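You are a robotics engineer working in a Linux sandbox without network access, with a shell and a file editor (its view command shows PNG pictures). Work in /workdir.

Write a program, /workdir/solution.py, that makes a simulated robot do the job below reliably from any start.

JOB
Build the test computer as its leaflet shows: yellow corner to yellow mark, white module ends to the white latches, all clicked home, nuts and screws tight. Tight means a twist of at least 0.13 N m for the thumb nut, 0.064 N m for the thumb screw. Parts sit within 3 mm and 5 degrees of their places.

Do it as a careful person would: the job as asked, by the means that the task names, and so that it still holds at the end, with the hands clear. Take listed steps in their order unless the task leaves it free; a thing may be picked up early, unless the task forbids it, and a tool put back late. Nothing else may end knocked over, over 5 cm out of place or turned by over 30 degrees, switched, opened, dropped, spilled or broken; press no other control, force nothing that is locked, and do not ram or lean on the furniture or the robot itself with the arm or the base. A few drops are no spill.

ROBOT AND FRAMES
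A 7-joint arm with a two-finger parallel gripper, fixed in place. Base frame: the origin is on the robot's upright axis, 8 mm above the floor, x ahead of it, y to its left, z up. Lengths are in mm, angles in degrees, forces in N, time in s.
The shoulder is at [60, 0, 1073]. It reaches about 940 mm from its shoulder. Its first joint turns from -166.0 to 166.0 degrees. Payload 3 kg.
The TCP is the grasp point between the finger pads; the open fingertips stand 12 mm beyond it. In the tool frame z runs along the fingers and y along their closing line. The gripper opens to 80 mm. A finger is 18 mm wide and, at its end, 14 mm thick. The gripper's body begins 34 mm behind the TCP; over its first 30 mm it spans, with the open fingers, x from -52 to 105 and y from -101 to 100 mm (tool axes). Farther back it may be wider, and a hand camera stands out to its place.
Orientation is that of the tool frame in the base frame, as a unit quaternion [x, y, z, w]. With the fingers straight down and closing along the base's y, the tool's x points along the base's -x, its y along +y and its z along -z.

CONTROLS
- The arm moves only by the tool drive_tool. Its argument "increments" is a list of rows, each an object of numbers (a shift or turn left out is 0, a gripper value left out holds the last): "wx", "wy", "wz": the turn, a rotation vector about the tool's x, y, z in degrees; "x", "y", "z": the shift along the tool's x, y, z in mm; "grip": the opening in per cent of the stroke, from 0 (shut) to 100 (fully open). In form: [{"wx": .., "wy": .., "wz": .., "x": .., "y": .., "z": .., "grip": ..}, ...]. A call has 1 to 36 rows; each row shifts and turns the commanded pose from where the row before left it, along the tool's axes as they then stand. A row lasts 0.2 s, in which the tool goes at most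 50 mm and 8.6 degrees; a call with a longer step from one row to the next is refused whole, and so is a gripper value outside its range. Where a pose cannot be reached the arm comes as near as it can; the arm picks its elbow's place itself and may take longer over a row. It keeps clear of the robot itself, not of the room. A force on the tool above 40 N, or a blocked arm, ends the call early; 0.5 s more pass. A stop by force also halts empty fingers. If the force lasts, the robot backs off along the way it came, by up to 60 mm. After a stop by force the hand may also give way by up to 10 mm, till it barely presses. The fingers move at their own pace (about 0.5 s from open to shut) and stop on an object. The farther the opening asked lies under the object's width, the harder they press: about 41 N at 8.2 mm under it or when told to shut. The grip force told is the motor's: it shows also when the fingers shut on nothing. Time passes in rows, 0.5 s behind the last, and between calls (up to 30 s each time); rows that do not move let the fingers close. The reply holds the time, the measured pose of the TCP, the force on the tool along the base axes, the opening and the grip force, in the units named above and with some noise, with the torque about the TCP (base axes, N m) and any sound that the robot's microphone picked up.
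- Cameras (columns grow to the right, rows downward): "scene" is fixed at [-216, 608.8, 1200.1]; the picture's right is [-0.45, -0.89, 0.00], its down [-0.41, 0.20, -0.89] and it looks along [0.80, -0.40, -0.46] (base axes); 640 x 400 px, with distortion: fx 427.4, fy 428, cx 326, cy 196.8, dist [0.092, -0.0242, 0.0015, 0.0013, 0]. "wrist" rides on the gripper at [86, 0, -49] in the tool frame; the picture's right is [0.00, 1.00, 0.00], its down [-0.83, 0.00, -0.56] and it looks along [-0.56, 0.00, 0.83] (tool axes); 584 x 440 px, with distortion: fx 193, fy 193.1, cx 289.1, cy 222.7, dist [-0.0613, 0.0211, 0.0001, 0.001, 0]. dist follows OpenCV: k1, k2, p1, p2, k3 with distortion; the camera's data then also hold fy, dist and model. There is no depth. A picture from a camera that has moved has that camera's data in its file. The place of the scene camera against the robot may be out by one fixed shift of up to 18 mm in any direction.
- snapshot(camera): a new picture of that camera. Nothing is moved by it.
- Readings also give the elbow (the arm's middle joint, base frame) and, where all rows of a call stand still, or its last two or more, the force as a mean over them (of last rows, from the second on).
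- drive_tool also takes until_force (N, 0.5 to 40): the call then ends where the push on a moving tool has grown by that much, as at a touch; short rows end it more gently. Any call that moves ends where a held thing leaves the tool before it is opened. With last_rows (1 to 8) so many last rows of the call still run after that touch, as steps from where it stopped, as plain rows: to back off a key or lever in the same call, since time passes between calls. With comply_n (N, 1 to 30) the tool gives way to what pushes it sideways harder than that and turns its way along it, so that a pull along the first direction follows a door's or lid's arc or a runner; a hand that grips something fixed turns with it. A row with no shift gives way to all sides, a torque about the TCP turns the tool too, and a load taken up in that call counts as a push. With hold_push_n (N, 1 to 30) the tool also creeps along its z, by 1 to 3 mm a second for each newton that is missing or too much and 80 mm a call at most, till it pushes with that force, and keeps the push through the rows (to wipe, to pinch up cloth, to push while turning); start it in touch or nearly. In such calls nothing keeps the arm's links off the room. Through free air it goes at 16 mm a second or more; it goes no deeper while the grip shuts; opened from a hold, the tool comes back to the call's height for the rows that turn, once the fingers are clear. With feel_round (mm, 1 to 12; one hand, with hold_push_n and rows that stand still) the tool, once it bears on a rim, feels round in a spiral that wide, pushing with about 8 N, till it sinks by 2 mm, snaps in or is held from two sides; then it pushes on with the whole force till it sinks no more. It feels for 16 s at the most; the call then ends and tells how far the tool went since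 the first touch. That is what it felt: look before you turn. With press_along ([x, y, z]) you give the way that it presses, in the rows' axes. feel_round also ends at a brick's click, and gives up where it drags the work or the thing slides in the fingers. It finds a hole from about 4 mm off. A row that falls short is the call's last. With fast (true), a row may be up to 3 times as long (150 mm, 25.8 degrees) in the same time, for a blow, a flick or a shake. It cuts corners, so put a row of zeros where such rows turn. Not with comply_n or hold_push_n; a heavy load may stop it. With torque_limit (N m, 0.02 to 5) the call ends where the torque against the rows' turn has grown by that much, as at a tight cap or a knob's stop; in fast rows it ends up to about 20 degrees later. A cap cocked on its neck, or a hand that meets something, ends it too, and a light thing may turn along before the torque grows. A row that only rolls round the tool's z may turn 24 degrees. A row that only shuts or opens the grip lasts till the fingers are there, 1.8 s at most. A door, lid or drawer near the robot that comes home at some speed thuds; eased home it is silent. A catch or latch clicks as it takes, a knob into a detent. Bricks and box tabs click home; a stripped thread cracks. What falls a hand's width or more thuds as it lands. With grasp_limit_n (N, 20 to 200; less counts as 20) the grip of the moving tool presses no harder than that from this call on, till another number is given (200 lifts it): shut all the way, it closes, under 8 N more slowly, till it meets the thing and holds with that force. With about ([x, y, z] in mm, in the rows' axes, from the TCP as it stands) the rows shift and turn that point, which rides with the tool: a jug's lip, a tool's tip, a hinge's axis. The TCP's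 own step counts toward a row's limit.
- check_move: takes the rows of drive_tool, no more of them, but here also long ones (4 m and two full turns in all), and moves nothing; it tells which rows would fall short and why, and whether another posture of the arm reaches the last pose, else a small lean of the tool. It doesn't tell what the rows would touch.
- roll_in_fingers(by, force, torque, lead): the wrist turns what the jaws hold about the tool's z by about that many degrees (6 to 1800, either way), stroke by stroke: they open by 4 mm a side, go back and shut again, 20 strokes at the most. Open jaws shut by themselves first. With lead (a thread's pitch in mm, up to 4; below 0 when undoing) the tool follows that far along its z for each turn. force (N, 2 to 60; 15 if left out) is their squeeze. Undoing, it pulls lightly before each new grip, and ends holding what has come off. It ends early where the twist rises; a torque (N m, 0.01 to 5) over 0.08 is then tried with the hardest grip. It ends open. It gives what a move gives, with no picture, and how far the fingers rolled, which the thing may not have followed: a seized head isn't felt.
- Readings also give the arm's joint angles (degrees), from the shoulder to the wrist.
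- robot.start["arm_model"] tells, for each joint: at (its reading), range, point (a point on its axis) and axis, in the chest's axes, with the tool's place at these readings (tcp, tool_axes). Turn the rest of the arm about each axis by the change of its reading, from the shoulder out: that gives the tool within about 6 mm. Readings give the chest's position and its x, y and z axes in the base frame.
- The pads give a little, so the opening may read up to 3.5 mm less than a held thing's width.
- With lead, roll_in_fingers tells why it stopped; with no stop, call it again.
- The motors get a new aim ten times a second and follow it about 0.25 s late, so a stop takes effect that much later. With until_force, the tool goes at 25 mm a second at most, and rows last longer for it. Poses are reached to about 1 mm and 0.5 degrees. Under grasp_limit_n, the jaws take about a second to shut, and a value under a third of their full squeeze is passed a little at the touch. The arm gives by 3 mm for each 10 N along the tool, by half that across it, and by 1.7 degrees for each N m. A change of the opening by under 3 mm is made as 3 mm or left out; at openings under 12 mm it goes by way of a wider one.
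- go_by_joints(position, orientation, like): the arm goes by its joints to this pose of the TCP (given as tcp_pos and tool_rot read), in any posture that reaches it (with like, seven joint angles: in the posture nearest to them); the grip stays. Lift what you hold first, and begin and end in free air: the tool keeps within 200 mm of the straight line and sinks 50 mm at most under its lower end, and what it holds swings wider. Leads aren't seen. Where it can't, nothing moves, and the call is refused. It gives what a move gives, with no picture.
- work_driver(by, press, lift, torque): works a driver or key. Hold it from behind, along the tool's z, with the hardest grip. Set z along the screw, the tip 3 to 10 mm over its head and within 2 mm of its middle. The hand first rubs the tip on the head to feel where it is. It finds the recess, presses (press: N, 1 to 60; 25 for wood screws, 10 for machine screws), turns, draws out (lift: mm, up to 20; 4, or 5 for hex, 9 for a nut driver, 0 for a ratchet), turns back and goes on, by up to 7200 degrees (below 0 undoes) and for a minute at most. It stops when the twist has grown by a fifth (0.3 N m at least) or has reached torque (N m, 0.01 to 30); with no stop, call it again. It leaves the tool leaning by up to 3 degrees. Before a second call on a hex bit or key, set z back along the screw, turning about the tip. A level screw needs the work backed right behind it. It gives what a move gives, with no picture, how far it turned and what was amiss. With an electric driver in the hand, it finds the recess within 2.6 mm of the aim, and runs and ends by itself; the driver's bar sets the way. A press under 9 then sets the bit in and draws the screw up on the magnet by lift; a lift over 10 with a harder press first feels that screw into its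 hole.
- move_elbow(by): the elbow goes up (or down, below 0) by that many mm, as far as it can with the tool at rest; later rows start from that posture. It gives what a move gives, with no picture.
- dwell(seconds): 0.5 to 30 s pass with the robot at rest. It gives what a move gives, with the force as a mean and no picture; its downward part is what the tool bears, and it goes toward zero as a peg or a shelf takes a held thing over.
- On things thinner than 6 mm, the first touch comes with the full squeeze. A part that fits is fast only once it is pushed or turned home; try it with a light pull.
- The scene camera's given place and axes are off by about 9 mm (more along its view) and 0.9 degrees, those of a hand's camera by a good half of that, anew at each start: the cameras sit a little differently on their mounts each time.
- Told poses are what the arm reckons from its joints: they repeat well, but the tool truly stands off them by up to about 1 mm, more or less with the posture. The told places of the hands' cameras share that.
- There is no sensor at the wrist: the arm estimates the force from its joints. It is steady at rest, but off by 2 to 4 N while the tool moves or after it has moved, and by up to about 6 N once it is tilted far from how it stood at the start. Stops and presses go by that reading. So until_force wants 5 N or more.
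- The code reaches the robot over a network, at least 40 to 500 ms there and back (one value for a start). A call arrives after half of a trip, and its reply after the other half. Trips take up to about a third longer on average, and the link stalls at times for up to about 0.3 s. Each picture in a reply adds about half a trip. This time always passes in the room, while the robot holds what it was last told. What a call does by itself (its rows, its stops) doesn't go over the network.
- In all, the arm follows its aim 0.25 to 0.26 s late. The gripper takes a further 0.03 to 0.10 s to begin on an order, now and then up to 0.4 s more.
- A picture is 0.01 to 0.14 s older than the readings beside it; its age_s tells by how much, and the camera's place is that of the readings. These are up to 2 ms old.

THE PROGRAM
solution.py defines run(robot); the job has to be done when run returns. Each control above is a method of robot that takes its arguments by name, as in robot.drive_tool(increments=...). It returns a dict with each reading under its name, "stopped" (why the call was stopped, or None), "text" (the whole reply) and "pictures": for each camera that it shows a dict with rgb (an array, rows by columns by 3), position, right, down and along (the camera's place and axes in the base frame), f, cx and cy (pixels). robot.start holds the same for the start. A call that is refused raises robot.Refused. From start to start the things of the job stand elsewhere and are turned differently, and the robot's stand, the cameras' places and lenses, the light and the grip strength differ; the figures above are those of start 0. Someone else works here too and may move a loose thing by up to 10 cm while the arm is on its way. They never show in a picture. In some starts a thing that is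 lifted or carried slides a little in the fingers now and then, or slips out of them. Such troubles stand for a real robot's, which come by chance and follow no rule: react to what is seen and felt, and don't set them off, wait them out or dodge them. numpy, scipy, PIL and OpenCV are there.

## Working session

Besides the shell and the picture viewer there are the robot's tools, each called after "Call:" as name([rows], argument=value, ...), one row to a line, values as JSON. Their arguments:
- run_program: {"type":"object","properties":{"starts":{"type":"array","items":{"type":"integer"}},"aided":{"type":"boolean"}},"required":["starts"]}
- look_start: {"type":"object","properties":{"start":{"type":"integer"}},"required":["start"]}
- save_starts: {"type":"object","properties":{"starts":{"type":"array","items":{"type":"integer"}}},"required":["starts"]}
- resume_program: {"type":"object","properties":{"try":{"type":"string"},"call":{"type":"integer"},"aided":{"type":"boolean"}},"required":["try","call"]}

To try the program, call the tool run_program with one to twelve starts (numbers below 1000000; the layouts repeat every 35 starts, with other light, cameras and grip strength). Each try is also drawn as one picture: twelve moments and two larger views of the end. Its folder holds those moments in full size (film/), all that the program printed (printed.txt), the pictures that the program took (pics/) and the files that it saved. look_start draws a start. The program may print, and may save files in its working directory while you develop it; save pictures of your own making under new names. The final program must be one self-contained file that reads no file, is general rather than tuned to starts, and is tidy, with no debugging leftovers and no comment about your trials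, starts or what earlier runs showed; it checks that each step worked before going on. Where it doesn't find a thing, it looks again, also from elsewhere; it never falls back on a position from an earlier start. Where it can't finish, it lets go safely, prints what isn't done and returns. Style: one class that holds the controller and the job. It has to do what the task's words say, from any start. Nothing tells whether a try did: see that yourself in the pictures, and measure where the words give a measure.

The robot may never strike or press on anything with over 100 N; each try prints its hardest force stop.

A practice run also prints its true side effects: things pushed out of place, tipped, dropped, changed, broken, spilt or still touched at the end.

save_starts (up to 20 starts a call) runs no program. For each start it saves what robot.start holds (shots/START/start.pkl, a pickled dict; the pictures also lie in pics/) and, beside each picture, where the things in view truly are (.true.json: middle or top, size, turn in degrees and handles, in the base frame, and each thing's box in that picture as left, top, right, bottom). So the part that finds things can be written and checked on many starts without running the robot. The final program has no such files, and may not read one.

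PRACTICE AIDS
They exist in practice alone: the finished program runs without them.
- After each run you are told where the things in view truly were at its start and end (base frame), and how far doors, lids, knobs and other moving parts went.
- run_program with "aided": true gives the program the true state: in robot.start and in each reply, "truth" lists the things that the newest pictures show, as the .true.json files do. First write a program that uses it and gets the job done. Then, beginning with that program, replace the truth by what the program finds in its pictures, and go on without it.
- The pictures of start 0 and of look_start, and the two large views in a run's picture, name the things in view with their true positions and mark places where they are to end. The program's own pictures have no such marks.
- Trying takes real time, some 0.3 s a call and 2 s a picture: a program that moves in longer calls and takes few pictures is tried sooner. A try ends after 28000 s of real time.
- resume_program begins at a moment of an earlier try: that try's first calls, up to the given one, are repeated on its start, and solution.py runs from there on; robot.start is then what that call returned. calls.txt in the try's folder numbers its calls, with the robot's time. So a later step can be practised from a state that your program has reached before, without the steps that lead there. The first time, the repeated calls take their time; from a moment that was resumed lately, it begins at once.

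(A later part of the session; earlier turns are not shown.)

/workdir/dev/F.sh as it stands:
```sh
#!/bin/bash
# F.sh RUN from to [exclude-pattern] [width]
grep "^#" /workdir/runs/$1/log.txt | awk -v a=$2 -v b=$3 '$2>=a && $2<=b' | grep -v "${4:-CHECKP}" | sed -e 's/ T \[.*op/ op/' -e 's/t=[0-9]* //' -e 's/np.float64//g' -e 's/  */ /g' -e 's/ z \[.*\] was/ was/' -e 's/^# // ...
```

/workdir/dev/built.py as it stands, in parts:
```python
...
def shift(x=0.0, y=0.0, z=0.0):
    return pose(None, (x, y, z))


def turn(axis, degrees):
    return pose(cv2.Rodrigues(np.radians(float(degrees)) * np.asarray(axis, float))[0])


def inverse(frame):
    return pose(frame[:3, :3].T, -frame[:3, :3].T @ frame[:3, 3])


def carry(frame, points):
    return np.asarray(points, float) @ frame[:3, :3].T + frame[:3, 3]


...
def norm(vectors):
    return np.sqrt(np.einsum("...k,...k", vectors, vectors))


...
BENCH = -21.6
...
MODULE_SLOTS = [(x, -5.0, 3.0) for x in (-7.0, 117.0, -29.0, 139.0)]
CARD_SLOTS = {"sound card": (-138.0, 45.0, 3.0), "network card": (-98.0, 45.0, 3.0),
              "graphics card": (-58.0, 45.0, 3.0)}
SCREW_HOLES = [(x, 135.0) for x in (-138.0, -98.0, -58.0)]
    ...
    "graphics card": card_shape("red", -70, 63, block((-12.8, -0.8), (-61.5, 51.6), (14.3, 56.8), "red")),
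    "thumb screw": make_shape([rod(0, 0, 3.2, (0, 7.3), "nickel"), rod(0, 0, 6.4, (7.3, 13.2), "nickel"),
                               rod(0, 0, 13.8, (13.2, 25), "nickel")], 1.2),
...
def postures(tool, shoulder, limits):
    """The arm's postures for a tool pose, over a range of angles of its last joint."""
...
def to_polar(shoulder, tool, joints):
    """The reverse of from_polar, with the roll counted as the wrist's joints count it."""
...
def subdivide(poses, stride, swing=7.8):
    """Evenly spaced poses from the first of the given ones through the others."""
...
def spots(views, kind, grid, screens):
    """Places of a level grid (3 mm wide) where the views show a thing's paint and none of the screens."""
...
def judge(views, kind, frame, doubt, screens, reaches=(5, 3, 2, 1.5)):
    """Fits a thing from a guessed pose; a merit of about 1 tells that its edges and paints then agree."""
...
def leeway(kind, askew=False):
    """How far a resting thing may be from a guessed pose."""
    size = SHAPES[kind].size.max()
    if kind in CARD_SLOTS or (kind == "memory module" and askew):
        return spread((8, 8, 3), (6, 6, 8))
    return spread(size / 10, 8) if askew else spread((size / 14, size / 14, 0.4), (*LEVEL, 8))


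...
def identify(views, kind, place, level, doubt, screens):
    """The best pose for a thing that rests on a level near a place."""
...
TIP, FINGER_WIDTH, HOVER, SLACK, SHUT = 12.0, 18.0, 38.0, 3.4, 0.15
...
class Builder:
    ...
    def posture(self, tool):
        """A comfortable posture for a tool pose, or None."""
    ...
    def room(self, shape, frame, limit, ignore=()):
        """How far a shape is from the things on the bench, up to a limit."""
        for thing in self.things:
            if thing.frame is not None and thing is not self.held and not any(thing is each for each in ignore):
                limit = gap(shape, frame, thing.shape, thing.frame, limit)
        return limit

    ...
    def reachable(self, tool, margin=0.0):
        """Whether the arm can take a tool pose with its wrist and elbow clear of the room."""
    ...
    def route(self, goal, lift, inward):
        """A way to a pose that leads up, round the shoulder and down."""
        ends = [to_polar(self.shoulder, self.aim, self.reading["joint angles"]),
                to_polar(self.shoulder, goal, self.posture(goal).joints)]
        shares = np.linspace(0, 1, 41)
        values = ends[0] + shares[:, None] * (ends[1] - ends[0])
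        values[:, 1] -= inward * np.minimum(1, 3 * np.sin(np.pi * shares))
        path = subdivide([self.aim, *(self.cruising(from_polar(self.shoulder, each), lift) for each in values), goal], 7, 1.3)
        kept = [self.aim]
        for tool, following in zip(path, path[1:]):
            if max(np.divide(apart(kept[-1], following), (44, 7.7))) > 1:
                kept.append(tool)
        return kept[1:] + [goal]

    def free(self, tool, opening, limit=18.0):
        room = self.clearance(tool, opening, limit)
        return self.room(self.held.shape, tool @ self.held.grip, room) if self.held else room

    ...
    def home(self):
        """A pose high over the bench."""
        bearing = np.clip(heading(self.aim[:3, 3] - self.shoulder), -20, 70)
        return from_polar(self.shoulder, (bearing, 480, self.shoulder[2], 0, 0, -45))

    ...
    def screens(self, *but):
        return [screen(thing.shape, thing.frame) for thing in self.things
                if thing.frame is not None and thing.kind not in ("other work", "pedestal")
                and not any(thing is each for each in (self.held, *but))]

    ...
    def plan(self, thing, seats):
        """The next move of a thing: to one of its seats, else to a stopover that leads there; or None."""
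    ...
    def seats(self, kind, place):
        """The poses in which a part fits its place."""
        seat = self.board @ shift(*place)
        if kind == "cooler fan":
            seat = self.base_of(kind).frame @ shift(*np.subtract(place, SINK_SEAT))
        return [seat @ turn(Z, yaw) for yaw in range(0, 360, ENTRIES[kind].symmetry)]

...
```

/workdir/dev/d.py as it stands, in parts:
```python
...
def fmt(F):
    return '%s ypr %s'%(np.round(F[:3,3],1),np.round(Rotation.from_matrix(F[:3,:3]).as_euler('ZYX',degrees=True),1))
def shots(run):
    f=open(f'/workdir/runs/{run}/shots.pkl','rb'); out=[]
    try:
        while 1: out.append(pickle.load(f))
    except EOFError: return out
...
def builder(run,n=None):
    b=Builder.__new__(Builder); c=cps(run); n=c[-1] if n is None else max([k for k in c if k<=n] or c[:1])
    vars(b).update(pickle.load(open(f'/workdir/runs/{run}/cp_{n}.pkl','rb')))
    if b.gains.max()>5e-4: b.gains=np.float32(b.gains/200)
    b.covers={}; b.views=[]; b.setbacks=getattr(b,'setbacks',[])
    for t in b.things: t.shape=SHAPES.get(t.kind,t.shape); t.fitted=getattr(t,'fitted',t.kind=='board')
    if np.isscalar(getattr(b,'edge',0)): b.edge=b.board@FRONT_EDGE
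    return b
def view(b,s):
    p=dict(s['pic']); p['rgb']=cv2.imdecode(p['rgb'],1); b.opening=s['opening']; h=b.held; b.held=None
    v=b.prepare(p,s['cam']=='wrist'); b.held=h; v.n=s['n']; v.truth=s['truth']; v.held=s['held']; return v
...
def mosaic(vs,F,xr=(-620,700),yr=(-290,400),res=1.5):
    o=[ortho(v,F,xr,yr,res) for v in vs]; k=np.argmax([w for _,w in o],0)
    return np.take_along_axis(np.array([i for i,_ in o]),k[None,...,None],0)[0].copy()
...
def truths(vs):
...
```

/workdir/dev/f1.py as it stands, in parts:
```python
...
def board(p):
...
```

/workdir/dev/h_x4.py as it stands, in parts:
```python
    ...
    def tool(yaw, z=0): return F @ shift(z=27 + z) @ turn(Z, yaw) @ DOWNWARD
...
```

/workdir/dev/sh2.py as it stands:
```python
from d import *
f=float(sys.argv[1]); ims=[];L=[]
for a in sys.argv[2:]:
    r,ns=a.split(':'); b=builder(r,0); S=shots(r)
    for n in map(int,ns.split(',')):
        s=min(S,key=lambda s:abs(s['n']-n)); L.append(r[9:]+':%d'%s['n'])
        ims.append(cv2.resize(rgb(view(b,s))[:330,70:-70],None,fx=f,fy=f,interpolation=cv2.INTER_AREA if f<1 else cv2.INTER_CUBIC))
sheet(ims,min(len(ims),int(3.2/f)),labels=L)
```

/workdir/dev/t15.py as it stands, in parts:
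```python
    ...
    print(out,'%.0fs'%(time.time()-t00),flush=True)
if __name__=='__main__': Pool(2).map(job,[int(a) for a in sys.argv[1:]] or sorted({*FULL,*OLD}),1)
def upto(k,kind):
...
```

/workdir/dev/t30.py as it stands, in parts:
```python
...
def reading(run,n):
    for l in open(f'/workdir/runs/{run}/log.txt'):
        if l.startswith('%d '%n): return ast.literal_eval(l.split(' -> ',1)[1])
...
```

View /workdir/v/a.png

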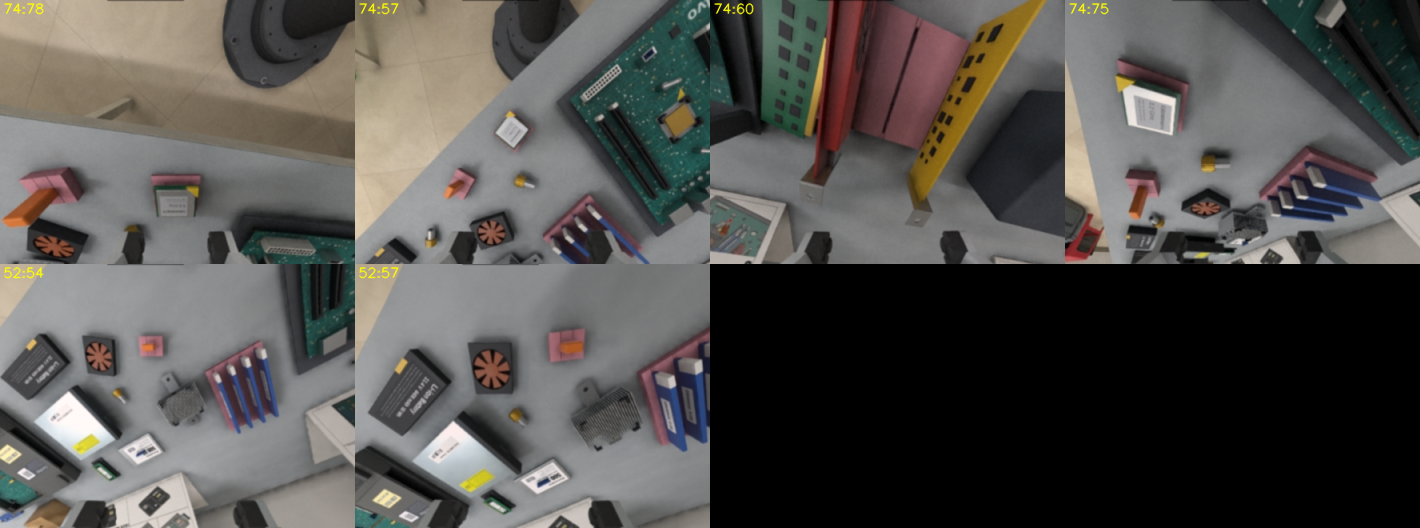

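```bash
cd /workdir/dev; export OMP_NUM_THREADS=1 OPENBLAS_NUM_THREADS=1; cat > t40.py <<'E'
from d import *
for run,n in (('035_start74',79),('035_start52',100)):
    b=builder(run,n); S=[s for s in shots(run) if s['n']<59 and s['cam']=='wrist']
    vs=[view(b,s) for s in S]
    T=[t for t in truths(vs) if t['name']=='heat sink'][0]; c=np.array(T['centre']); print(run,carry(inverse(b.board),c),T['yaw'])
    t=[t for t in b.things if t.kind=='heat sink'][0]; t.frame=None
    print([(o.kind,np.round(carry(inverse(b.board),o.frame[:3,3]))) for o in b.things if o.frame is not None and norm(o.frame[:3,3]-c)<130])
    xs, ys = np.arange(-550, 520, 3.0), np.arange(-205, 320, 3.0)
    grid = carry(b.board, np.stack(np.meshgrid(xs, ys, BENCH), axis=-1)[:, :, 0])
    P=spots(vs,'heat sink',grid,b.screens(t)); print(np.round(norm((P-c)[:,:2]))[:30])
    for p in P[:20]:
        if norm((p-c)[:2])<80:
            f=identify(vs,'heat sink',p,b.bench,leeway('heat sink'),b.screens(t)); print(f.merit,fmt(f.frame),np.round(carry(f.frame,t.shape.middle)-c),b.room(t.shape,f.frame,1.0,[t]))
    F=shift(*c[:2],b.bench)@turn(Z,T['yaw'])
    for y in (0,90):
        f=judge(vs,'heat sink',F@turn(Z,y),leeway('heat sink'),b.screens(t)); print('true',f.merit,fmt(f.frame),b.room(t.shape,f.frame,1.0,[t]))
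E
python3 t40.py
```

```text
035_start74 [407.95  47.5   -0.7 ] -105.0
[('cooler fan', array([371., -46., -22.])), ('memory module', array([293.,  89., -16.]))]
[806. 476. 583. 241.  99. 347. 513. 527. 587. 794. 567. 430. 267. 700. 741.  58. 491. 336. 382. 319. 175. 533. 181. 485. 390. 227. 663. 142. 805. 964.]
0.7749764356782 [632.  441.7 738. ] ypr [14.6  0.  -0. ] [-36.  31.  -1.] 1.0
true 2.9894411922832607 [668.6 411.3 738.1] ypr [-104.   -0.    0.] 1.0
true 0.8775556312726285 [669.4 410.5 738.1] ypr [-16.8  -0.    0. ] 1.0
035_start52 [385.06  79.62  -1.08] -47.0
[('thumb nut', array([485.,  18., -13.])), ('module tray', array([268., 126., -22.])), ('memory module', array([281., 125., -16.])), ('memory module', array([307., 124., -16.])), ('stick stand', array([379., -35., -22.])), ('boot stick', array([379., -35., -17.]))]
[140.  29. 358. 586. 474. 467. 239. 236. 514. 158. 773. 336. 155. 404. 857. 545. 179. 568. 242. 677. 475. 624. 322. 124. 790. 301. 943. 680. 375. 299.]
1.4370305300160864 [824.1 177.  740.5] ypr [133.6   0.    0. ] [ 0. -0. -0.] 1.0
true 1.4331397243475976 [824.  177.  740.6] ypr [-46.4   0.    0. ] 1.0
true 0.3243392724442464 [825.7 179.  740.6] ypr [42.9  0.   0. ] 1.0
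```

```bash
cd /workdir/dev; export OMP_NUM_THREADS=1 OPENBLAS_NUM_THREADS=1; sed -n '/^def spots/,/^def surroundings/p' ../src/d_finding.py; cat > t41.py <<'E'
from d import *
import built
ims=[]
orig=ndimage.maximum_filter
def mf(v,k):
    global V; V=v; return orig(v,k)
ndimage.maximum_filter=mf
for run,n in (('035_start74',79),):
    b=builder(run,n); S=[s for s in shots(run) if s['n']<59 and s['cam']=='wrist']
    vs=[view(b,s) for s in S]
    t=[t for t in b.things if t.kind=='heat sink'][0]; t.frame=None
    xs, ys = np.arange(-550, 520, 3.0), np.arange(-205, 320, 3.0)
    grid = carry(b.board, np.stack(np.meshgrid(xs, ys, BENCH), axis=-1)[:, :, 0])
    P=spots(vs,'heat sink',grid,b.screens(t))
    m=mosaic(vs[9:],b.board@shift(z=BENCH+26),(-550,521),(-205,320),1.5)
    v=cv2.resize(np.uint8(np.clip(V[::-1],0,1)*255),m.shape[1::-1]); ims.append(np.hstack([m,np.dstack([v]*3)]))
cv2.imwrite('/workdir/v/a.png',np.vstack(ims)[:,:,::-1])
E
python3 t41.py
```

```text
def spots(views, kind, grid, screens):
    """Places of a level grid (3 mm wide) where the views show a thing's paint and none of the screens."""
    trait = TRAITS[kind]
    points = grid.reshape(-1, 3) + Z * carry(trait.rests[0], SHAPES[kind].middle)[2] * 1.3
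    weights, values = np.zeros((2, len(views), len(points)), np.float32)
    for view, weight, value in zip(views, weights, values):
        sharp = sharpness(view, points)
        index = np.flatnonzero(sharp > 0.03)
        pixels = project(view, points[index])
        weight[index] = sharp[index] ** (0.3 if kind in CARD_SLOTS else 1) * (free_range(view, pixels) > 500)
        value[index] = showing(colours(view, pixels), trait.paint)
    hot = np.sum(weights * values, 0) > 0.1 * np.sum(weights, 0)
    for view, weight in zip(views, weights):
        index = np.flatnonzero(hot & (weight > 0))
        weight[index] *= in_sight(view, points[index], screens, 3.0, 0.5)
    votes = (hot * np.sum(weights * values, 0) / (np.sum(weights, 0) + 0.08)).reshape(grid.shape[:2])
    votes, around = (cv2.GaussianBlur(votes, (0, 0), trait.radius / share) for share in (4.5, 1.5))
    votes -= around * (trait.paint in ("nickel", "any"))
    peaks = np.flatnonzero((votes == ndimage.maximum_filter(votes, 2 * (trait.radius // 3) + 5)) & (votes > 0.08))
    return points[peaks[np.argsort(-votes.ravel()[peaks])]]


def surroundings(views, shape, frame, paint, screens):
```

View /workdir/v/a.png

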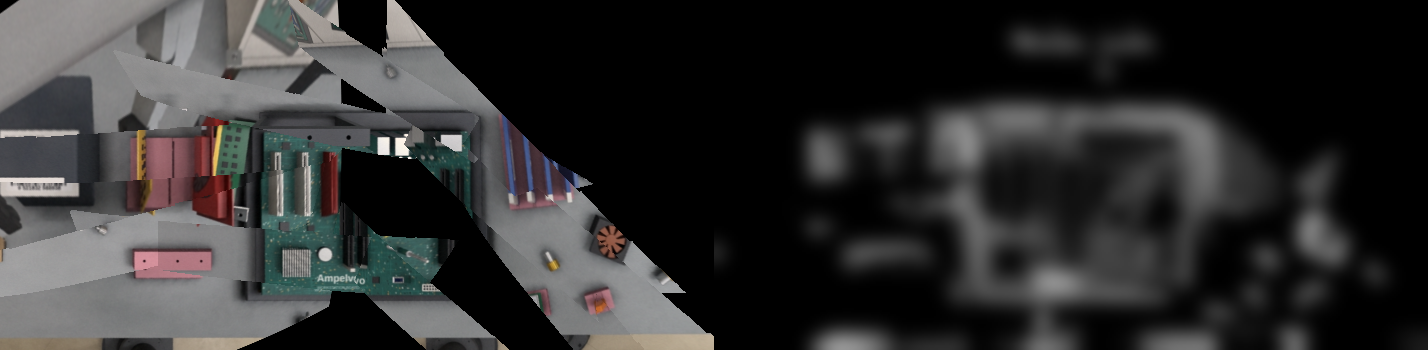

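```bash
cd /workdir/dev; export OMP_NUM_THREADS=1 OPENBLAS_NUM_THREADS=1; cat > t42.py <<'E'
from d import *
for run,n in (('035_start74',79),('035_start52',100)):
    b=builder(run,n); S=[s for s in shots(run) if s['n']<70 and s['cam']=='wrist']
    print(fmt(b.board))
    print([(s['n'],*np.int32(carry(inverse(b.board),np.array(s['pic']['position']))).tolist()) for s in S][8:])
E
python3 t42.py; grep -v "^#" ../runs/035_start74/log.txt | sed -n '43,57p' | cut -c1-200
```

```text
[259.8 456.  759.7] ypr [-12.9  -0.   -0. ]
[(27, -250, -120, 208), (30, -400, -109, 208), (33, -419, 59, 208), (36, -306, 133, 245), (39, -205, 59, 208), (42, -119, 189, 208), (45, 109, 190, 208), (48, 254, 107, 244), (51, 321, -7, 306), (54, 409, -70, 207), (57, 229, -110, 207), (60, -279, 70, 141), (63, -199, 71, 115), (66, -345, 23, 116), (69, 225, -152, 148)]
[501.5 401.9 762.2] ypr [-46.6   0.    0. ]
[(27, -100, -160, 208), (30, -250, -119, 208), (33, -399, -109, 208), (36, -381, -1, 244), (39, -265, 39, 303), (42, -205, 60, 208), (45, -97, 25, 306), (48, 84, 25, 306), (51, 228, 12, 304), (54, 340, -25, 304), (57, 410, -70, 207), (60, 229, -110, 208), (63, 255, -129, 148), (66, 303, -176, 100), (69, 190, -112, 100)]
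43 [41] check_move {'increments': '7 rows grip None'} -> {'every row is in reach': ''}
44 [42] drive_tool {'increments': '9 rows grip 100.0'} -> {'t': 61.2, 'tcp_pos': [470.4, 679.2, 918.5], 'force': [0.5, 1.0, 0.3], 'mean force': [0.95, 0.9, 0.64], 'ft_torque': [0.0, 0.04, 0.01], 'open
45 [43] snapshot {'camera': 'wrist'} -> {}
46 [43] check_move {'increments': '5 rows grip None'} -> {'every row is in reach': ''}
47 [44] drive_tool {'increments': '7 rows grip 100.0'} -> {'t': 64.7, 'tcp_pos': [605.2, 550.3, 954.8], 'force': [0.0, 0.2, 0.4], 'mean force': [-0.07, 0.02, 0.45], 'ft_torque': [0.11, 0.07, 0.11], 'o
48 [45] snapshot {'camera': 'wrist'} -> {}
49 [46] check_move {'increments': '4 rows grip None'} -> {'every row is in reach': ''}
50 [47] drive_tool {'increments': '6 rows grip 100.0'} -> {'t': 67.8, 'tcp_pos': [640.8, 428.9, 1016.4], 'force': [0.6, 1.3, 0.4], 'mean force': [0.7, 1.29, 0.51], 'ft_torque': [-0.16, 0.13, 0.02], 'o
51 [47] snapshot {'camera': 'wrist'} -> {}
52 [48] check_move {'increments': '4 rows grip None'} -> {'every row is in reach': ''}
53 [49] drive_tool {'increments': '6 rows grip 100.0'} -> {'t': 70.9, 'tcp_pos': [701.1, 325.2, 891.6], 'force': [0.6, -0.3, 0.8], 'mean force': [0.45, 0.23, 0.83], 'ft_torque': [-0.15, 0.03, 0.36], '
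54 [50] snapshot {'camera': 'wrist'} -> {}
55 [50] check_move {'increments': '5 rows grip None'} -> {'every row is in reach': ''}
56 [51] drive_tool {'increments': '7 rows grip 100.0'} -> {'t': 74.4, 'tcp_pos': [510.2, 336.0, 891.2], 'force': [0.8, 0.7, 1.5], 'mean force': [0.68, 0.85, 1.39], 'ft_torque': [-0.1, 0.04, 0.21], 'op
57 [52] snapshot {'camera': 'wrist'} -> {}
```

```bash
cd /workdir/dev; export OMP_NUM_THREADS=1 OPENBLAS_NUM_THREADS=1; sed -n '/^def make_view/,$p' ../src/a_geom.py; cat > t42.py <<'E'
from d import *
for run,n in (('035_start74',79),('035_start52',100)):
    b=builder(run,n); S=[s for s in shots(run) if s['n']<70 and s['cam']=='wrist']
    print({k:v for k,v in S[-8]['pic'].items() if k!='rgb'}, fmt(b.mount_error))
    print([(s['n'],s['opening'],round(float((view(b,s).cover>500).mean()),2)) for s in S][8:])
E
python3 t42.py; python3 sh2.py 0.8 035_start74:45,48,51,54
```

```text
def make_view(picture):
    """A picture with its camera's data; its image holds the colours and their local contrast."""
    axes = np.column_stack([picture[name] for name in ("right", "down", "along")])
    told = pose(Rotation.from_matrix(axes).as_matrix(), picture["position"])
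    smooth = cv2.GaussianBlur(np.asarray(picture["rgb"], np.float32), (0, 0), 0.6)
    grey = np.log(smooth.mean(2) + 12)
    detail = np.abs(cv2.GaussianBlur(grey, (0, 0), 0.6) - cv2.GaussianBlur(grey, (0, 0), 2.0))
    image = (np.dstack([smooth, 100 * cv2.GaussianBlur(detail, (0, 0), 1.2)]) * 200).astype(np.uint16)
    return Record(image=image, size=np.array(image.shape[1::-1]), told=told, eye=told, cover=None,
                  gains=np.float32(0.55 / 200 / np.median(smooth)),
                  focal=np.array([picture["f"], picture.get("fy", picture["f"])]),
                  centre=np.array([picture["cx"], picture["cy"]]),
                  lens=[float(value) for value in picture.get("dist", np.zeros(5))])


def distort(lens, x, y):
    r2 = np.minimum(x * x + y * y, 4.0)
    gain = 1 + r2 * (lens[0] + r2 * (lens[1] + r2 * lens[4])) + 2 * lens[2] * y + 2 * lens[3] * x
    return x * gain + lens[3] * r2, y * gain + lens[2] * r2


def to_pixels(view, local):
    """Pixels of points that are given in the camera's frame."""
    x, y, depth = local[..., 0], local[..., 1], local[..., 2]
    scale = 1 / np.maximum(depth, 0.1 * (np.abs(x) + np.abs(y)) + 1e-3)
    pixels = np.empty(local.shape[:-1] + (2,), local.dtype)
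    for axis, flat in enumerate(distort(view.lens, x * scale, y * scale)):
        pixels[..., axis] = flat * float(view.focal[axis]) + float(view.centre[axis])
    return pixels


def project(view, points):
    return to_pixels(view, carry(inverse(view.eye), points))


def rays(view, pixels):
    wanted = (np.asarray(pixels, float) - view.centre) / view.focal
    flat = wanted.copy()
    for _ in range(12):
        flat += 0.8 * (wanted - np.stack(distort(view.lens, flat[..., 0], flat[..., 1]), axis=-1))
    return unit(np.concatenate([flat, np.ones_like(flat[..., :1])], axis=-1)) @ view.eye[:3, :3].T


def on_level(view, pixels, height):
    way, eye = rays(view, pixels), view.eye[:3, 3]
    return eye + way * ((height - eye[2]) / np.minimum(way[..., 2:], -1e-3))


def sample(image, pixels, manner=cv2.INTER_LINEAR):
    """Looks an image up at an array of pixels; zero outside the image."""
    flat = np.asarray(pixels, np.float32).reshape(1, -1, 2)
    values = [cv2.remap(image, flat[:, k:k + 30000], None, manner)[0] for k in range(0, flat.shape[1], 30000)]
    return np.concatenate(values or [image[0, :0]]).reshape(np.shape(pixels)[:-1] + image.shape[2:])


def all_pixels(view, stride):
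    return np.stack(np.meshgrid(*(np.arange(0, size, stride) for size in view.size)), axis=-1)


def free_range(view, pixels):
    """How far the camera sees past the hand at these pixels; zero outside the picture."""
    cover = np.full(view.size[::-1] // 2, 1e6, np.float32) if view.cover is None else view.cover
    return sample(cover, pixels / 2, cv2.INTER_NEAREST)
{'position': array([ 532. ,  503.9, 1004.4]), 'right': array([-0.53,  0.85,  0.  ]), 'down': array([0.7 , 0.44, 0.56]), 'along': array([ 0.48,  0.3 , -0.83]), 'f': 193.0, 'cx': 289.1, 'cy': 222.7, 'fy': 193.1, 'dist': array([-0.06,  0.02,  0.  ,  0.  ,  0.  ]), 'model': 'radial', 'age_s': 0.022} [  1.2  -4.2 -10.2] ypr [ 0.3 -0.3  0.3]
[(27, 80.0, 0.24), (30, 80.0, 0.24), (33, 80.0, 0.24), (36, 80.0, 0.24), (39, 80.0, 0.24), (42, 80.0, 0.24), (45, 80.0, 0.24), (48, 80.0, 0.24), (51, 80.0, 0.24), (54, 80.0, 0.24), (57, 80.0, 0.24), (60, 80.0, 0.24), (63, 80.0, 0.24), (66, 80.0, 0.24), (69, 80.0, 0.24)]
{'position': array([ 577.9,  357.8, 1068.8]), 'right': array([-0.57,  0.82, -0.  ]), 'down': array([0.68, 0.47, 0.57]), 'along': array([ 0.47,  0.32, -0.82]), 'f': 193.0, 'cx': 289.1, 'cy': 222.7, 'fy': 193.1, 'dist': array([-0.06,  0.02,  0.  ,  0.  ,  0.  ]), 'model': 'radial', 'age_s': 0.052} [ 4.  -3.5  5.7] ypr [ 0.1 -0.1 -0.4]
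[(27, 80.0, 0.88), (30, 80.0, 0.88), (33, 80.0, 0.88), (36, 80.0, 0.88), (39, 80.0, 0.88), (42, 80.0, 0.88), (45, 80.0, 0.88), (48, 80.0, 0.88), (51, 80.0, 0.88), (54, 80.0, 0.88), (57, 80.0, 0.88), (60, 80.0, 0.88), (63, 80.0, 0.88), (66, 80.0, 0.88), (69, 80.0, 0.88)]
```

View /workdir/v/a.png

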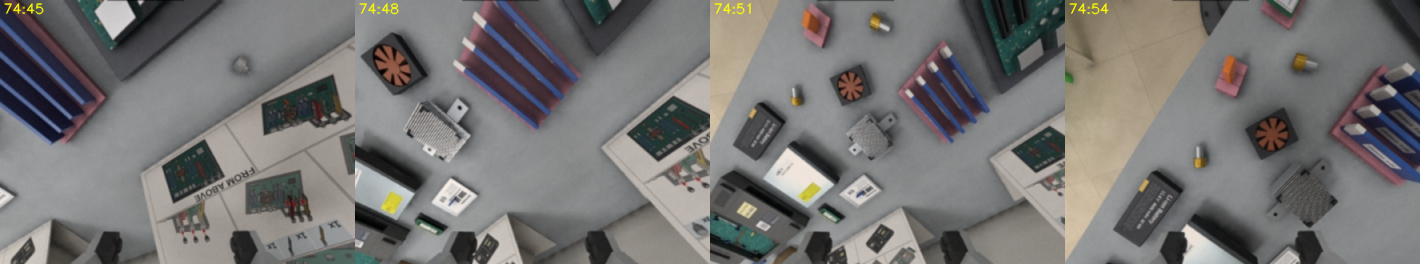

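```bash
cd /workdir/dev; export OMP_NUM_THREADS=1 OPENBLAS_NUM_THREADS=1; cat ed.py; python3 L.py 035_start105 840 1060; echo; python3 L.py 035_start52 880 1130;echo; python3 L.py 035_start52 1400 1813; echo;  python3 L.py 035_start62 860 930
```

```text
import re
def sub(f,a,b,n=1):
    p='/workdir/'+(f if '/' in f else 'src/'+f); s=open(p).read()
    assert s.count(a)>=1,(f,a[:60]); assert n==0 or s.count(a)==n,(f,a[:60],s.count(a))
    open(p,'w').write(s.replace(a,b))
def redef(f,name,text):
    """replace a def (module level or method) by text ('' removes it)"""
    p='/workdir/'+(f if '/' in f else 'src/'+f); L=open(p).read().split('\n')
    k=[i for i,l in enumerate(L) if re.match(r'(    )?def %s\('%name,l)]; assert len(k)==1,(f,name,k); i=k[0]
    ind=len(L[i])-len(L[i].lstrip()); j=i+1
    while j<len(L) and (not L[j].strip() or len(L[j])-len(L[j].lstrip())>ind): j+=1
    e=j
    while not L[e-1].strip(): e-=1
    L[i:(e if text else j)]=text.strip('\n').split('\n') if text else []
    open(p,'w').write('\n'.join(L).rstrip('\n')+'\n')
cp847
856:net4.09@-343,-164,-18 FIT151(0,0,54;-90,0,180)->-98,45 856:GO HOME 859:! a pose is out of reach [pick, travel] cp860
869:net4.22@-343,-164,-18 FIT211(0,0,54;-90,0,180)->-98,45 869:GO HOME 872:! a pose is out of reach [pick, travel] cp873
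937:net4.32@-343,-164,-18 MOVE278(9,20,26;-90,0,90)->-262,-159 h5.04 c51.8/52.9 cp956
965:net4.6@-262,-159,-18 FIT176(0,0,54;-90,0,180)->-98,45 965:GO HOME 968:! a pose is out of reach [pick, travel] cp969
978:net4.49@-262,-159,-18 FIT236(0,0,54;-90,0,180)->-98,45 978:GO HOME 981:! a pose is out of reach [pick, travel] cp982
1043:net4.51@-262,-159,-18 MOVE345(9,20,26;-90,0,90)->-253,-163 h4.86 c51.8/52.9

I2.27(-0.4,-0.6,0.2)z0.2 cp886
895:gfx2.03@-388,110,-18 MOVE517(17,78,54;180,-60,180)->-350,-155 h1.19 c1.1/1.5 903:SLID3.1,-1.7,-0.8 906:ERR-0.0,-1.4,-2.1 907:! the arm fell short [put_down, glide] cp914
923:gfx1.58@-360,-67,12 MOVE314(11,20,32;-75,0,90)->-371,-160 h1.87 c62.3/63.0 cp946
955:gfx2.11@-371,-160,-9 FIT144(-6,0,58;-90,0,180)->-58,45 955:GO HOME 958:! a pose is out of reach [pick, travel] cp959
968:gfx2.18@-371,-160,-9 FIT204(-6,0,58;-90,0,180)->-58,45 968:GO HOME 971:! a pose is out of reach [pick, travel] cp972
1035:gfx2.18@-371,-160,-9 MOVE242(5,20,32;-90,0,90)->-350,-155 h2.44 c62.3/63.0 cp1054
1063:gfx2.19@-351,-155,-9 MOVE240(5,20,32;-90,0,90)->-350,-155 h2.33 c62.3/63.0 cp1082
1091:gfx2.25@-351,-155,-9 FIT166(-6,0,58;-90,0,180)->-58,45 c13.7/13.5 1099:GO HOME 1099:! a pose is out of reach [insert, travel] cp1107
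1107:GO HOME 1107:! a pose is out of reach [next_move, examine, close_views, look, travel] cp1109
1109:GO HOME 1109:! a pose is out of reach [next_move, examine, close_views, look, travel] cp1111
1120:gfx2.03@-184,-75,-0 1129:gfx1.65@-184,-76,-0 MOVE343(-12,20,32;-120,0,-90)->282,-159

1408:screw0.91@-448,-16,-14 1417:screw1.19@-441,19,-15 FIT99(-9,0,21;180,46,180)->-58,135 1417:GO HOME 1420:! a pose is out of reach [pick, travel] cp1421
1430:screw1.12@-439,20,-15 FIT162(-9,0,22;180,41,180)->-58,135 1430:GO HOME 1433:! a pose is out of reach [pick, travel] cp1434
1443:screw0.98@-439,20,-15 FIT221(-9,0,22;180,41,180)->-58,135 1443:GO HOME 1446:! a pose is out of reach [pick, travel] cp1447
1456:screw1.11@-440,20,-15 MOVE429(-9,1,21;-163,39,-154)->-304,-144 1456:GO HOME 1459:! a pose is out of reach [pick, travel] cp1460
1470:screw1.15@-441,20,-15 MOVE564(-9,1,21;-156,49,-149)->-198,-33 1470:GO HOME 1473:! a pose is out of reach [pick, travel] cp1474
1496:screw1.21@-441,20,-15 1496:SHOVE screw 210 [ 40. -23.] 65 [-427.7 -1.1 1.9] ypr [ 90.1 -45.1 167.7] 1496:GO HOME 1499:! a pose is out of reach [shove, travel] cp1500
1509:screw0.99@-441,20,-15 1509:SHOVE screw 221 [ 40. -23.] 74 [-503.3 -0.9 10.8] ypr [ 82. -45.3 -157.7] 1509:GO HOME 1512:! a pose is out of reach [shove, travel] cp1513
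1589:screw1.05@-441,20,-15 1589:SHOVE screw 249 [ 40. -23.] 32 [-443.4 2.5 6. ] ypr [ 93.4 -47.6 165.3] cp1595
1604:screw1.27@-423,18,-15 FIT219(-9,0,21;180,46,180)->-58,135 1604:GO HOME 1607:! a pose is out of reach [pick, travel] cp1608
1617:screw1.23@-423,19,-15 MOVE344(-9,1,21;-156,49,-149)->-198,-33 1617:GO HOME 1620:! a pose is out of reach [pick, travel] cp1621
1631:screw1.26@-423,19,-15 MOVE406(-9,1,21;-156,49,-149)->-198,-33 1631:GO HOME h1.97 c12.7/17.0 1642:ERR1.8,-0.1,-0.5 cp1653
1662:screw1.33@-202,-26,-15 FIT90(-9,0,21;180,46,180)->-58,135 h1.72 c12.7/13.5 1682:p2e(0.1,-0.3,4.5) r r T T I0.71(0.4,0.8,-1.2)z-0.5 cp1706
1715:stick1.1@380,-35,-17 FIT36(0,0,40;180,0,180)->55,-100 h3.53 c8.7/8.4 1725:SLID-0.2,1.6,-4.8 1728:ERR1.0,-2.1,-5.1 1731:ERR1.9,-1.6,-4.4 1742:p1e(1.6,-0.1,4.8) 1744:SLID1.7,-3.2,-6.8 1747:ERR1.8,-3.0,-6.3 1765:p1e(10.8,-0.8,-16.4) 1777:! the stick did not click [tamp] cp1778
1787:stick1.13@54,-101,23 1787:SHOVE stick 149 [46. -0.] 38 [ 14.2 -98.7 36.1] ypr [-96.4 3.2 169.4] cp1793
1802:stick1.62@65,-101,8 1811:stick1.81@67,-101,7 1811:GIVE UP Traceback (most recent call last): 1813:END [[], [], [], [], [], [], [], [('stick', (55.0, -100.0, 3.0))]]

cp861
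870:net4.95@-312,-163,-18 FIT161(0,0,54;-90,0,180)->-98,45 c1.2/1.6 878:GO HOME 878:! a pose is out of reach [insert, travel] 879:GO HOME cp887
897:net4.98@-413,-80,-18 906:net4.25@-413,-80,-18 MOVE368(-12,-0,26;120,0,90)->-388,-157 h4.21 c52.0/52.9 cp925
```

```bash
cd /workdir/dev; export OMP_NUM_THREADS=1 OPENBLAS_NUM_THREADS=1; cat > t43.py <<'E'
from d import *
def diag(b,goal,opening):
    print(' from',np.round(to_polar(b.shoulder,b.aim,b.reading['joint angles'])),'to',np.round(to_polar(b.shoulder,goal,b.posture(goal).joints)),np.round(b.posture(goal).joints))
    for detour in ((0, 0), (40, 0), (0, -60), (40, 70), (90, 130), (150, 60), (40, -130)):
        path=b.route(goal,*detour); narrow=min(opening,b.opening)
        ends = min(b.free(b.aim, narrow), b.free(goal, narrow))
        fr=[b.free(t,narrow) for t in subdivide([b.aim,*path],23)]
        print('  ',detour,round(ends,1),round(min(fr),1),''.join('.' if b.reachable(t,-8) else 'c' if b.posture(t) else 'p' if len(postures(t,b.shoulder,b.limits).slack) else 'X' for t in path))
def case(run,n,kind):
    b=builder(run,n); t=[t for t in b.things if t.kind==kind and not t.fitted][0]
    b.setbacks=[]; m=b.plan(t,b.seats(kind,t.place)); return b,t,m
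if __name__=='__main__':
    for run,n,kind in (('035_start105',860,'network card'),('035_start52',959,'graphics card'),('035_start52',1421,'thumb screw')):
        b,t,m=case(run,n,kind); print(run,n,fmt(t.frame@m.grip.tool)); diag(b,t.frame@m.grip.tool@shift(z=-HOVER),m.grip.opening)
    b=builder('035_start58',211); diag(b,b.home(),80)
E
python3 t43.py; grep -v "^#" ../runs/035_start62/log.txt | sed -n '874,882p' | cut -c1-300;  grep -v "^#" ../runs/035_start65/log.txt | sed -n '350,357p' | cut -c1-400
```

```text
035_start105 860 [ 34.5 530.9 747.2] ypr [-70.9   3.6 -90. ]
 from [  70.  480. 1073.    0.   -0.  -45.] to [ 97. 522. 747. -88. -19.  -9.] [118.  57.   3. 107. -81.  95.  78.]
   (0, 0) 18.0 18.0 ............cccccc.
   (40, 0) 18.0 18.0 ............c.ccccc.
   (0, -60) 18.0 18.0 ..............cc.c.
   (40, 70) 18.0 18.0 .............c....c.
   (90, 130) 18.0 18.0 ............c.cccc....c.
   (150, 60) 18.0 18.0 ............cc..ccccc.
   (40, -130) 18.0 18.0 .............c...ccccc.
035_start52 959 [ 76.5 542.9 747.4] ypr [-70.5   0.  -90. ]
 from [  70.  480. 1073.    0.   -0.  -45.] to [ 92. 531. 747. -86. -27. -17.] [118.  56.  -3. 109. -83.  89.  75.]
   (0, 0) 18.0 18.0 ............ccccc..
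   (40, 0) 18.0 18.0 ..............cccc..
   (0, -60) 18.0 18.0 .............cccc..
   (40, 70) 18.0 18.0 ............pc....c.
   (90, 130) 18.0 18.0 ..............c..c....c.
   (150, 60) 18.0 18.0 ............cpp.cc.cc.
   (40, -130) 18.0 18.0 .................cccc..
035_start52 1421 [196.3 722.6 756.9] ypr [ 39.3 -44.  180. ]
 from [  70.  480. 1073.    0.    0.  -45.] to [  81.  715.  784.  -29.  -33. -139.] [ 95.  49. -15.  97. -78.  21. -60.]
   (0, 0) 18.0 3.9 .................
   (40, 0) 18.0 3.9 ..................
   (0, -60) 18.0 7.9 ..................
   (40, 70) 18.0 3.9 ...................
   (90, 130) 18.0 3.9 ......................
   (150, 60) 18.0 3.9 .....................
   (40, -130) 18.0 3.9 .....................
 from [ 17. 384. 785.  54. -35. -57.] to [  17.  480. 1073.    0.   -0.  -45.] [ 17. -12.   0. 131.   0.  60. -45.]
   (0, 0) 18.0 18.0 ..p.........
   (40, 0) 18.0 18.0 ..pp.........
   (0, -60) 18.0 18.0 ..p..........
   (40, 70) 18.0 18.0 ..ppppppp......
   (90, 130) 18.0 1.2 ..pp.ppXXpppp.....
   (150, 60) 18.0 18.0 ..ppp..ppp.......
   (40, -130) 18.0 18.0 ..pp.............
874 [1878] drive_tool {'increments': '11 rows grip None', 'until_force': 10} -> {'t': 1708.1, 'tcp_pos': [171.1, 494.1, 742.3], 'force': [-0.2, -1.3, 1.3], 'ft_torque': [-0.17, 0.4, 0.61], 'opening': 14.0, 'grip_force': 0.0, 'joint angles': [94.4, 54.4, 7.0, 115.4, -91.5, 95.5, 83.3]}
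875 [1879] drive_tool {'increments': '3 rows grip 0.0', 'grasp_limit_n': 200} -> {'t': 1709.5, 'tcp_pos': [171.1, 494.1, 742.8], 'force': [-0.6, -1.0, 3.7], 'mean force': [-0.61, -1.25, 2.91], 'ft_torque': [-0.15, 0.4, 0.58], 'opening': 1.2, 'grip_force': 32.8, 'joint angles': [94.4, 54.4, 7.0, 115.
876 [1881] drive_tool {'increments': '5 rows grip None', 'until_force': 32} -> {'t': 1711.1, 'tcp_pos': [170.8, 493.6, 768.0], 'force': [-1.0, -0.1, 1.0], 'ft_torque': [-0.08, 0.44, 0.36], 'opening': 1.2, 'grip_force': 33.0, 'joint angles': [94.1, 50.2, 7.3, 118.5, -91.2, 95.4, 82.1]}
877 [1882] drive_tool {'increments': '4 rows grip None'} -> {'t': 1712.5, 'tcp_pos': [170.8, 493.4, 802.4], 'force': [0.4, -0.6, 0.7], 'ft_torque': [-0.15, 0.4, 0.32], 'opening': 1.2, 'grip_force': 32.9, 'joint angles': [93.7, 44.6, 7.8, 122.2, -90.9, 95.3, 80.1]}
878 [1883] snapshot {'camera': 'wrist'} -> {}
879 [1886] drive_tool {'increments': '6 rows grip None'} -> {'t': 1715.6, 'tcp_pos': [171.2, 493.5, 842.3], 'force': [-0.3, -0.8, 0.4], 'ft_torque': [-0.12, 0.15, 0.45], 'opening': 1.2, 'grip_force': 33.7, 'joint angles': [93.2, 38.1, 8.4, 125.9, -90.5, 95.2, 77.4]}
880 [1889] drive_tool {'increments': '6 rows grip None'} -> {'t': 1718.0, 'tcp_pos': [171.1, 493.3, 882.2], 'force': [-0.8, -0.6, 1.5], 'ft_torque': [-0.1, 0.3, 0.34], 'opening': 1.2, 'grip_force': 32.8, 'joint angles': [92.7, 31.8, 9.1, 129.0, -90.2, 94.9, 74.2]}
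881 [1889] check_move {'increments': '7 rows grip None'} -> {'every row is in reach': ''}
882 [1891] drive_tool {'increments': '9 rows grip None'} -> {'t': 1720.7, 'tcp_pos': [209.6, 656.7, 960.7], 'force': [-0.4, -2.0, 0.5], 'mean force': [-0.49, -0.8, 0.36], 'ft_torque': [-0.09, 0.39, 0.63], 'opening': 1.2, 'grip_force': 33.5, 'joint angles': [90.1, 38.5, 5.4, 101.7, -95.6, 89.6, 53.7]
350 [771] drive_tool {'increments': '7 rows grip 100.0'} -> {'t': 798.5, 'tcp_pos': [334.9, 255.4, 862.3], 'force': [-0.9, -1.2, 1.7], 'mean force': [-1.02, -1.46, 1.74], 'ft_torque': [-0.14, -0.05, -0.08], 'opening': 79.9, 'grip_force': 0.0, 'joint angles': [-59.8, 22.9, 83.3, 160.0, -95.6, 13.6, 34.8]}
351 [772] move_elbow {'by': 300} -> {'t': 799.9, 'tcp_pos': [335.0, 255.7, 862.4], 'force': [-0.9, -1.5, 0.5], 'ft_torque': [0.08, -0.06, 0.02], 'opening': 79.9, 'grip_force': 0.2, 'joint angles': [-54.7, 13.7, 79.0, 159.4, -93.9, 5.0, 37.1], 'out of reach, approached as far as the arm can': 'row 1'}
352 [773] snapshot {'camera': 'wrist'} -> {}
353 [774] check_move {'increments': '9 rows grip None'} -> {'every row is in reach': ''}
354 [775] drive_tool {'increments': '11 rows grip 100.0'} -> {'stopped': "stopped in row 10: the arm was blocked (arm near the robot's body); the commanded pose is now the measured one", 't': 803.9, 'tcp_pos': [298.7, 312.3, 873.7], 'force': [0.7, -2.4, 1.5], 'ft_torque': [-0.05, 0.28, -0.08], 'opening': 79.9, 'grip_force': 0.1, 'joint angles': [-56.2, 1.7, 95.0, 160.5, -74.0, -1.3, 93.6], 'stops 
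355 [776] drive_tool {'increments': '2 rows grip None'} -> {'t': 805.2, 'tcp_pos': [298.7, 313.2, 874.3], 'force': [-1.2, 0.3, 3.1], 'mean force': [-1.2, 0.29, 3.04], 'ft_torque': [-0.22, 0.03, -0.1], 'opening': 79.9, 'grip_force': 0.0, 'joint angles': [-56.1, 2.1, 94.8, 160.4, -74.2, -1.0, 93.3], 'stops so far': 1}
356 [777] check_move {'increments': '4 rows grip None'} -> {'every row is in reach': ''}
357 [778] drive_tool {'increments': '6 rows grip 100.0'} -> {'t': 808.3, 'tcp_pos': [350.2, 256.6, 858.4], 'force': [0.9, -2.1, 0.9], 'mean force': [1.12, -2.25, 0.81], 'ft_torque': [-0.08, 0.28, 0.09], 'opening': 79.9, 'grip_force': 0.0, 'joint angles': [-53.5, 25.3, 85.7, 154.9, -50.4, 33.7, 59.0], 'stops so far': 1}
```

```bash
cd /workdir; for r in runs/03[045]_*; do r=$(basename $r); python3 dev/L.py $r 0 9999 stick | grep FIT | sed -E "s/^/$r /; s/@[^ ]* / /; s/->55,-100//" | cut -c1-250; done; dev/F.sh 035_start52 1722 1778 CHECKP 175
```

```text
030_start8 1375:stick1.37 FIT24(0,0,40;180,0,180) h3.32 c8.4/8.4 <snap> 1395:p1e(0.2,0.4,1.9) I1.93(0.8,-0.3,1.7)z2.3 cp1407
034_start36 1365:stick1.49 FIT23(0,0,40;180,0,180) h3.59 c8.1/8.4 1373:ERR0.2,-2.1,-0.4 1375:! row 29: the held thing left the tool[insert, travel, find_way, follow, glide, drive] cp1376
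034_start37 1266:stick1.19 FIT29(0,0,40;180,0,180) h3.33 c8.4/8.4 <snap> 1292:p1e(0.2,0.6,1.6) I1.85(0.6,-0.7,1.6)z2.2 cp1304
034_start38 1224:stick1.66 FIT23(0,0,40;0,0,180) h1.7 c8.2/8.4 <snap> 1248:p1e(0.3,0.6,1.8) I2.41(-0.7,-0.6,1.1)z2.7 cp1260
034_start40 1230:stick1.67 FIT26(0,0,40;180,0,180) h3.4 c8.7/8.4 1243:ERR-0.0,0.6,-1.8 <snap> 1256:p1e(0.0,-0.1,0.8) I2.53(-0.5,-0.4,0.9)z3.1 cp1268
034_start44 1239:stick1.58 FIT25(0,0,40;0,0,180) h1.53 c8.4/8.4 <snap> 1263:p1e(0.9,-0.2,1.4) 1274:BOARD MOVED [-1.2 -0.3 0. ] ypr [-0.1 0. 0. ] I2.07(0.2,-0.2,1.0)z2.9 cp1275
035_start105 1417:stick1.71 FIT34(0,0,40;0,0,180) h3.37 c8.4/8.4 <snap> 1440:p1e(0.3,0.5,2.1) I2.35(0.4,-0.6,1.1)z2.8 cp1452
035_start52 1715:stick1.1 FIT36(0,0,40;180,0,180) h3.53 c8.7/8.4 1725:SLID-0.2,1.6,-4.8 1728:ERR1.0,-2.1,-5.1 1731:ERR1.9,-1.6,-4.4 1742:p1e(1.6,-0.1,4.8) 1744:SLID1.7,-3.2,-6.8 1747:ERR1.8,-3.0,-6.3 1765:p1e(10.8,-0.8,-16.4) 1777:! the stick did not
035_start60 1142:stick1.99 FIT35(0,0,40;180,0,180) h1.61 c8.3/8.4 1156:SLID-1.3,1.3,-0.1 1169:! row 10: the force on the tool passed its limit at 40 N (the readings are from after the stop)[insert, peg_in, probe, touch, lead, creep, drive] cp1176
035_start60 1185:stick0.87 FIT35(0,0,40;180,0,180) h2.26 c8.3/8.4 <snap> 1210:p2e(-1.2,0.3,2.1) I2.0(0.4,-1.0,2.0)z1.7 cp1222
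035_start62 1204:stick0.92 FIT34(0,0,40;0,0,180) h1.95 c8.4/8.4 <snap> 1228:p1e(-0.2,0.5,1.2) I2.3(1.0,-1.2,1.6)z1.7 cp1240
035_start65 1325:stick1.36 FIT51(0,0,40;0,0,180) h1.38 c8.8/8.4 1333:SLID3.3,-1.6,-6.9 1336:ERR-1.7,1.1,-7.1 1339:ERR-0.7,1.2,-6.9 1350:p1e(-2.6,-0.3,2.0) 1352:ERR-1.7,1.5,-8.3 1355:ERR-2.5,1.1,-8.2 1372:p1e(-15.9,-0.0,-10.9) 1384:! the stick did not
035_start65 1518:stick1.17 FIT152(-7,0,35;180,41,180) h2.39 c8.8/8.4 1529:SLID-0.7,1.0,-2.6 1532:ERR-0.2,0.8,-3.3 <snap> 1542:p1e(0.2,-0.4,-1.3) 1553:BOARD MOVED [0.9 0.2 0. ] ypr [-0.1 -0. 0. ] I2.02(-0.4,0.4,1.5)z2.6 cp1554
1722 closed 8.7 want 8.4 30.8 [1.0, -1.0, 0.8]
1725 in hand boot stick 8.9 True [(0.1, '-0.1 -0.1 -0.1d'), (0.23, '-0.1 4.0 -6.5d')] ERR [-0.2 1.6 -4.8] yaw -80.0 tilt 0 was ERR [ 0.2 -0.4 -1. ] y
1728 in hand boot stick 8.9 False [(0.18, '0.1 0.1 0.1d'), (0.24, '0.2 1.9 -4.1d')] ERR [ 1. -2.1 -5.1] yaw 133.0 tilt 6 was ERR [ 1. -2.2 -4.9] y
1728 base 0.33 [-0.35 -0.16 -0.07]
1731 in hand boot stick 8.9 False [(0.21, '-0.1 -0.1 -0.1d'), (0.25, '0.0 1.1 -2.4d')] ERR [ 1.9 -1.6 -4.4] yaw 133.0 tilt 6 was ERR [ 1.8 -1.4 -4.4] y
1731 base 0.31 [-0.08 -0.14 0.03]
1735 touch [-0.1 0.6 6. ] ypr [-0.2 -0. 0.1] F [-0.98, -2.38, 5.83] op 8.9 {}
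1736 press [-0.1 0.7 5.9] ypr [-0.1 0.1 0.4] F [-1.14, -0.61, 12.31] op 8.9 {}
1737 press [0.1 0.8 5.8] ypr [-0.1 -0.1 0.3] F [-2.5, -2.27, 16.48] op 8.9 {}
1738 press [0.2 0.6 5.7] ypr [-0.2 0.1 0.6] F [-0.65, -0.69, 19.64] op 8.9 {}
1739 press [0.5 0.6 5.5] ypr [-0.2 0. 0.8] F [-0.34, -1.22, 23.9] op 8.9 {}
1740 press [0.9 0.7 5.3] ypr [-0.3 -0.1 0.6] F [-0.8, -3.49, 29.04] op 8.9 {}
1741 press [1.7 0.3 4.9] ypr [-0.4 -0.1 0.8] F [0.38, -3.06, 30.37] op 8.9 {}
1742 eased [ 1.6 -0.1 4.8] ypr [-0.2 -0. 0.1] F [0.33, -1.08, 1.11] op 8.9 {}
1744 in hand boot stick 8.9 True [(0.27, '0.2 0.1 0.2d'), (0.3, '0.1 0.9 -1.2d')] ERR [ 1.7 -3.2 -6.8] yaw 133.0 tilt 9 was ERR [ 1.5 -3. -5.9] y
1744 base 0.31 [-0.24 -0.39 -0.03]
1747 in hand boot stick 8.9 False [(0.23, '-0.1 -0.0 -0.0d'), (0.27, '-0.1 2.1 -3.6d')] ERR [ 1.8 -3. -6.3] yaw 133.0 tilt 10 was ERR [ 1.8 -2.9 -6.3] y
1747 base 0.28 [-0.33 -0.13 0.04]
1752 touch [-0.1 0.5 4. ] ypr [-0.1 0.1 -0.2] F [-0.99, -1.73, 7.53] op 8.9 {}
1753 press [-0.1 0.9 4. ] ypr [-0. 0. 0.2] F [-1.75, -2.85, 14.29] op 8.9 {}
1754 press [-0. 1.1 3.9] ypr [0.1 0.2 0.4] F [-2.9, -1.85, 19.54] op 8.9 {}
1755 press [0.2 0.9 3.8] ypr [0. 0.1 0.6] F [-2.4, -1.65, 24.07] op 8.9 {}
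1756 press [0.8 1. 3.5] ypr [-0.1 -0. 0.6] F [-0.56, -4.09, 26.9] op 8.9 {}
1757 press [1.7 0.8 3. ] ypr [-0.2 -0. 0.6] F [-0.71, -4.52, 28.75] op 8.9 {}
1758 press [2.8 0.6 2.6] ypr [-0.2 0. 0.7] F [0.44, -3.69, 29.93] op 8.9 {}
1759 press [3.9 0.4 1.8] ypr [-0.2 -0. 0.9] F [-0.02, -3.77, 29.82] op 8.9 {}
1760 press [4.8 0.2 1.2] ypr [-0.3 -0. 0.9] F [2.86, -4.74, 29.55] op 8.9 {}
1761 press [ 7.2 0.2 -0.9] ypr [-0.2 -0. 0.9] F [5.28, -7.04, 28.01] op 8.9 {}
1762 press [10. 0.1 -3. ] ypr [-0.2 -0. 1. ] F [5.88, -5.99, 27.4] op 8.9 {}
1763 press [12.1 0.2 -5.4] ypr [-0.3 0. 1. ] F [7.73, -5.51, 23.95] op 8.9 {}
1764 press [ 10.9 -0.7 -16.3] ypr [-0.1 -0.2 0.7] F [5.12, 3.96, 4.65] op 8.9 {}
1765 eased [ 10.8 -0.8 -16.4] ypr [-0.1 -0.1 0.2] F [1.02, -0.03, 0.43] op 8.9 {}
1772 press [-4.7 0.4 62.6] ypr [-90.2 0.1 180. ] F [0.46, 0.35, 0.91] op 0.0 {}
1773 press [-4.8 0.5 59.7] ypr [-90.2 0.1 180. ] F [0.11, -0.43, 0.28] op 0.0 {}
1774 press [-4.7 0.4 56.5] ypr [-90.2 0.1 180. ] F [-0.1, -0.9, -0.02] op 0.0 {}
1775 press [-3.8 0.1 53.7] ypr [-90.2 0.1 180. ] F [-0.07, -0.55, 0.33] op 0.0 {}
1777 MISHAP the boot stick did not click ['carry_out', 'tamp']
```

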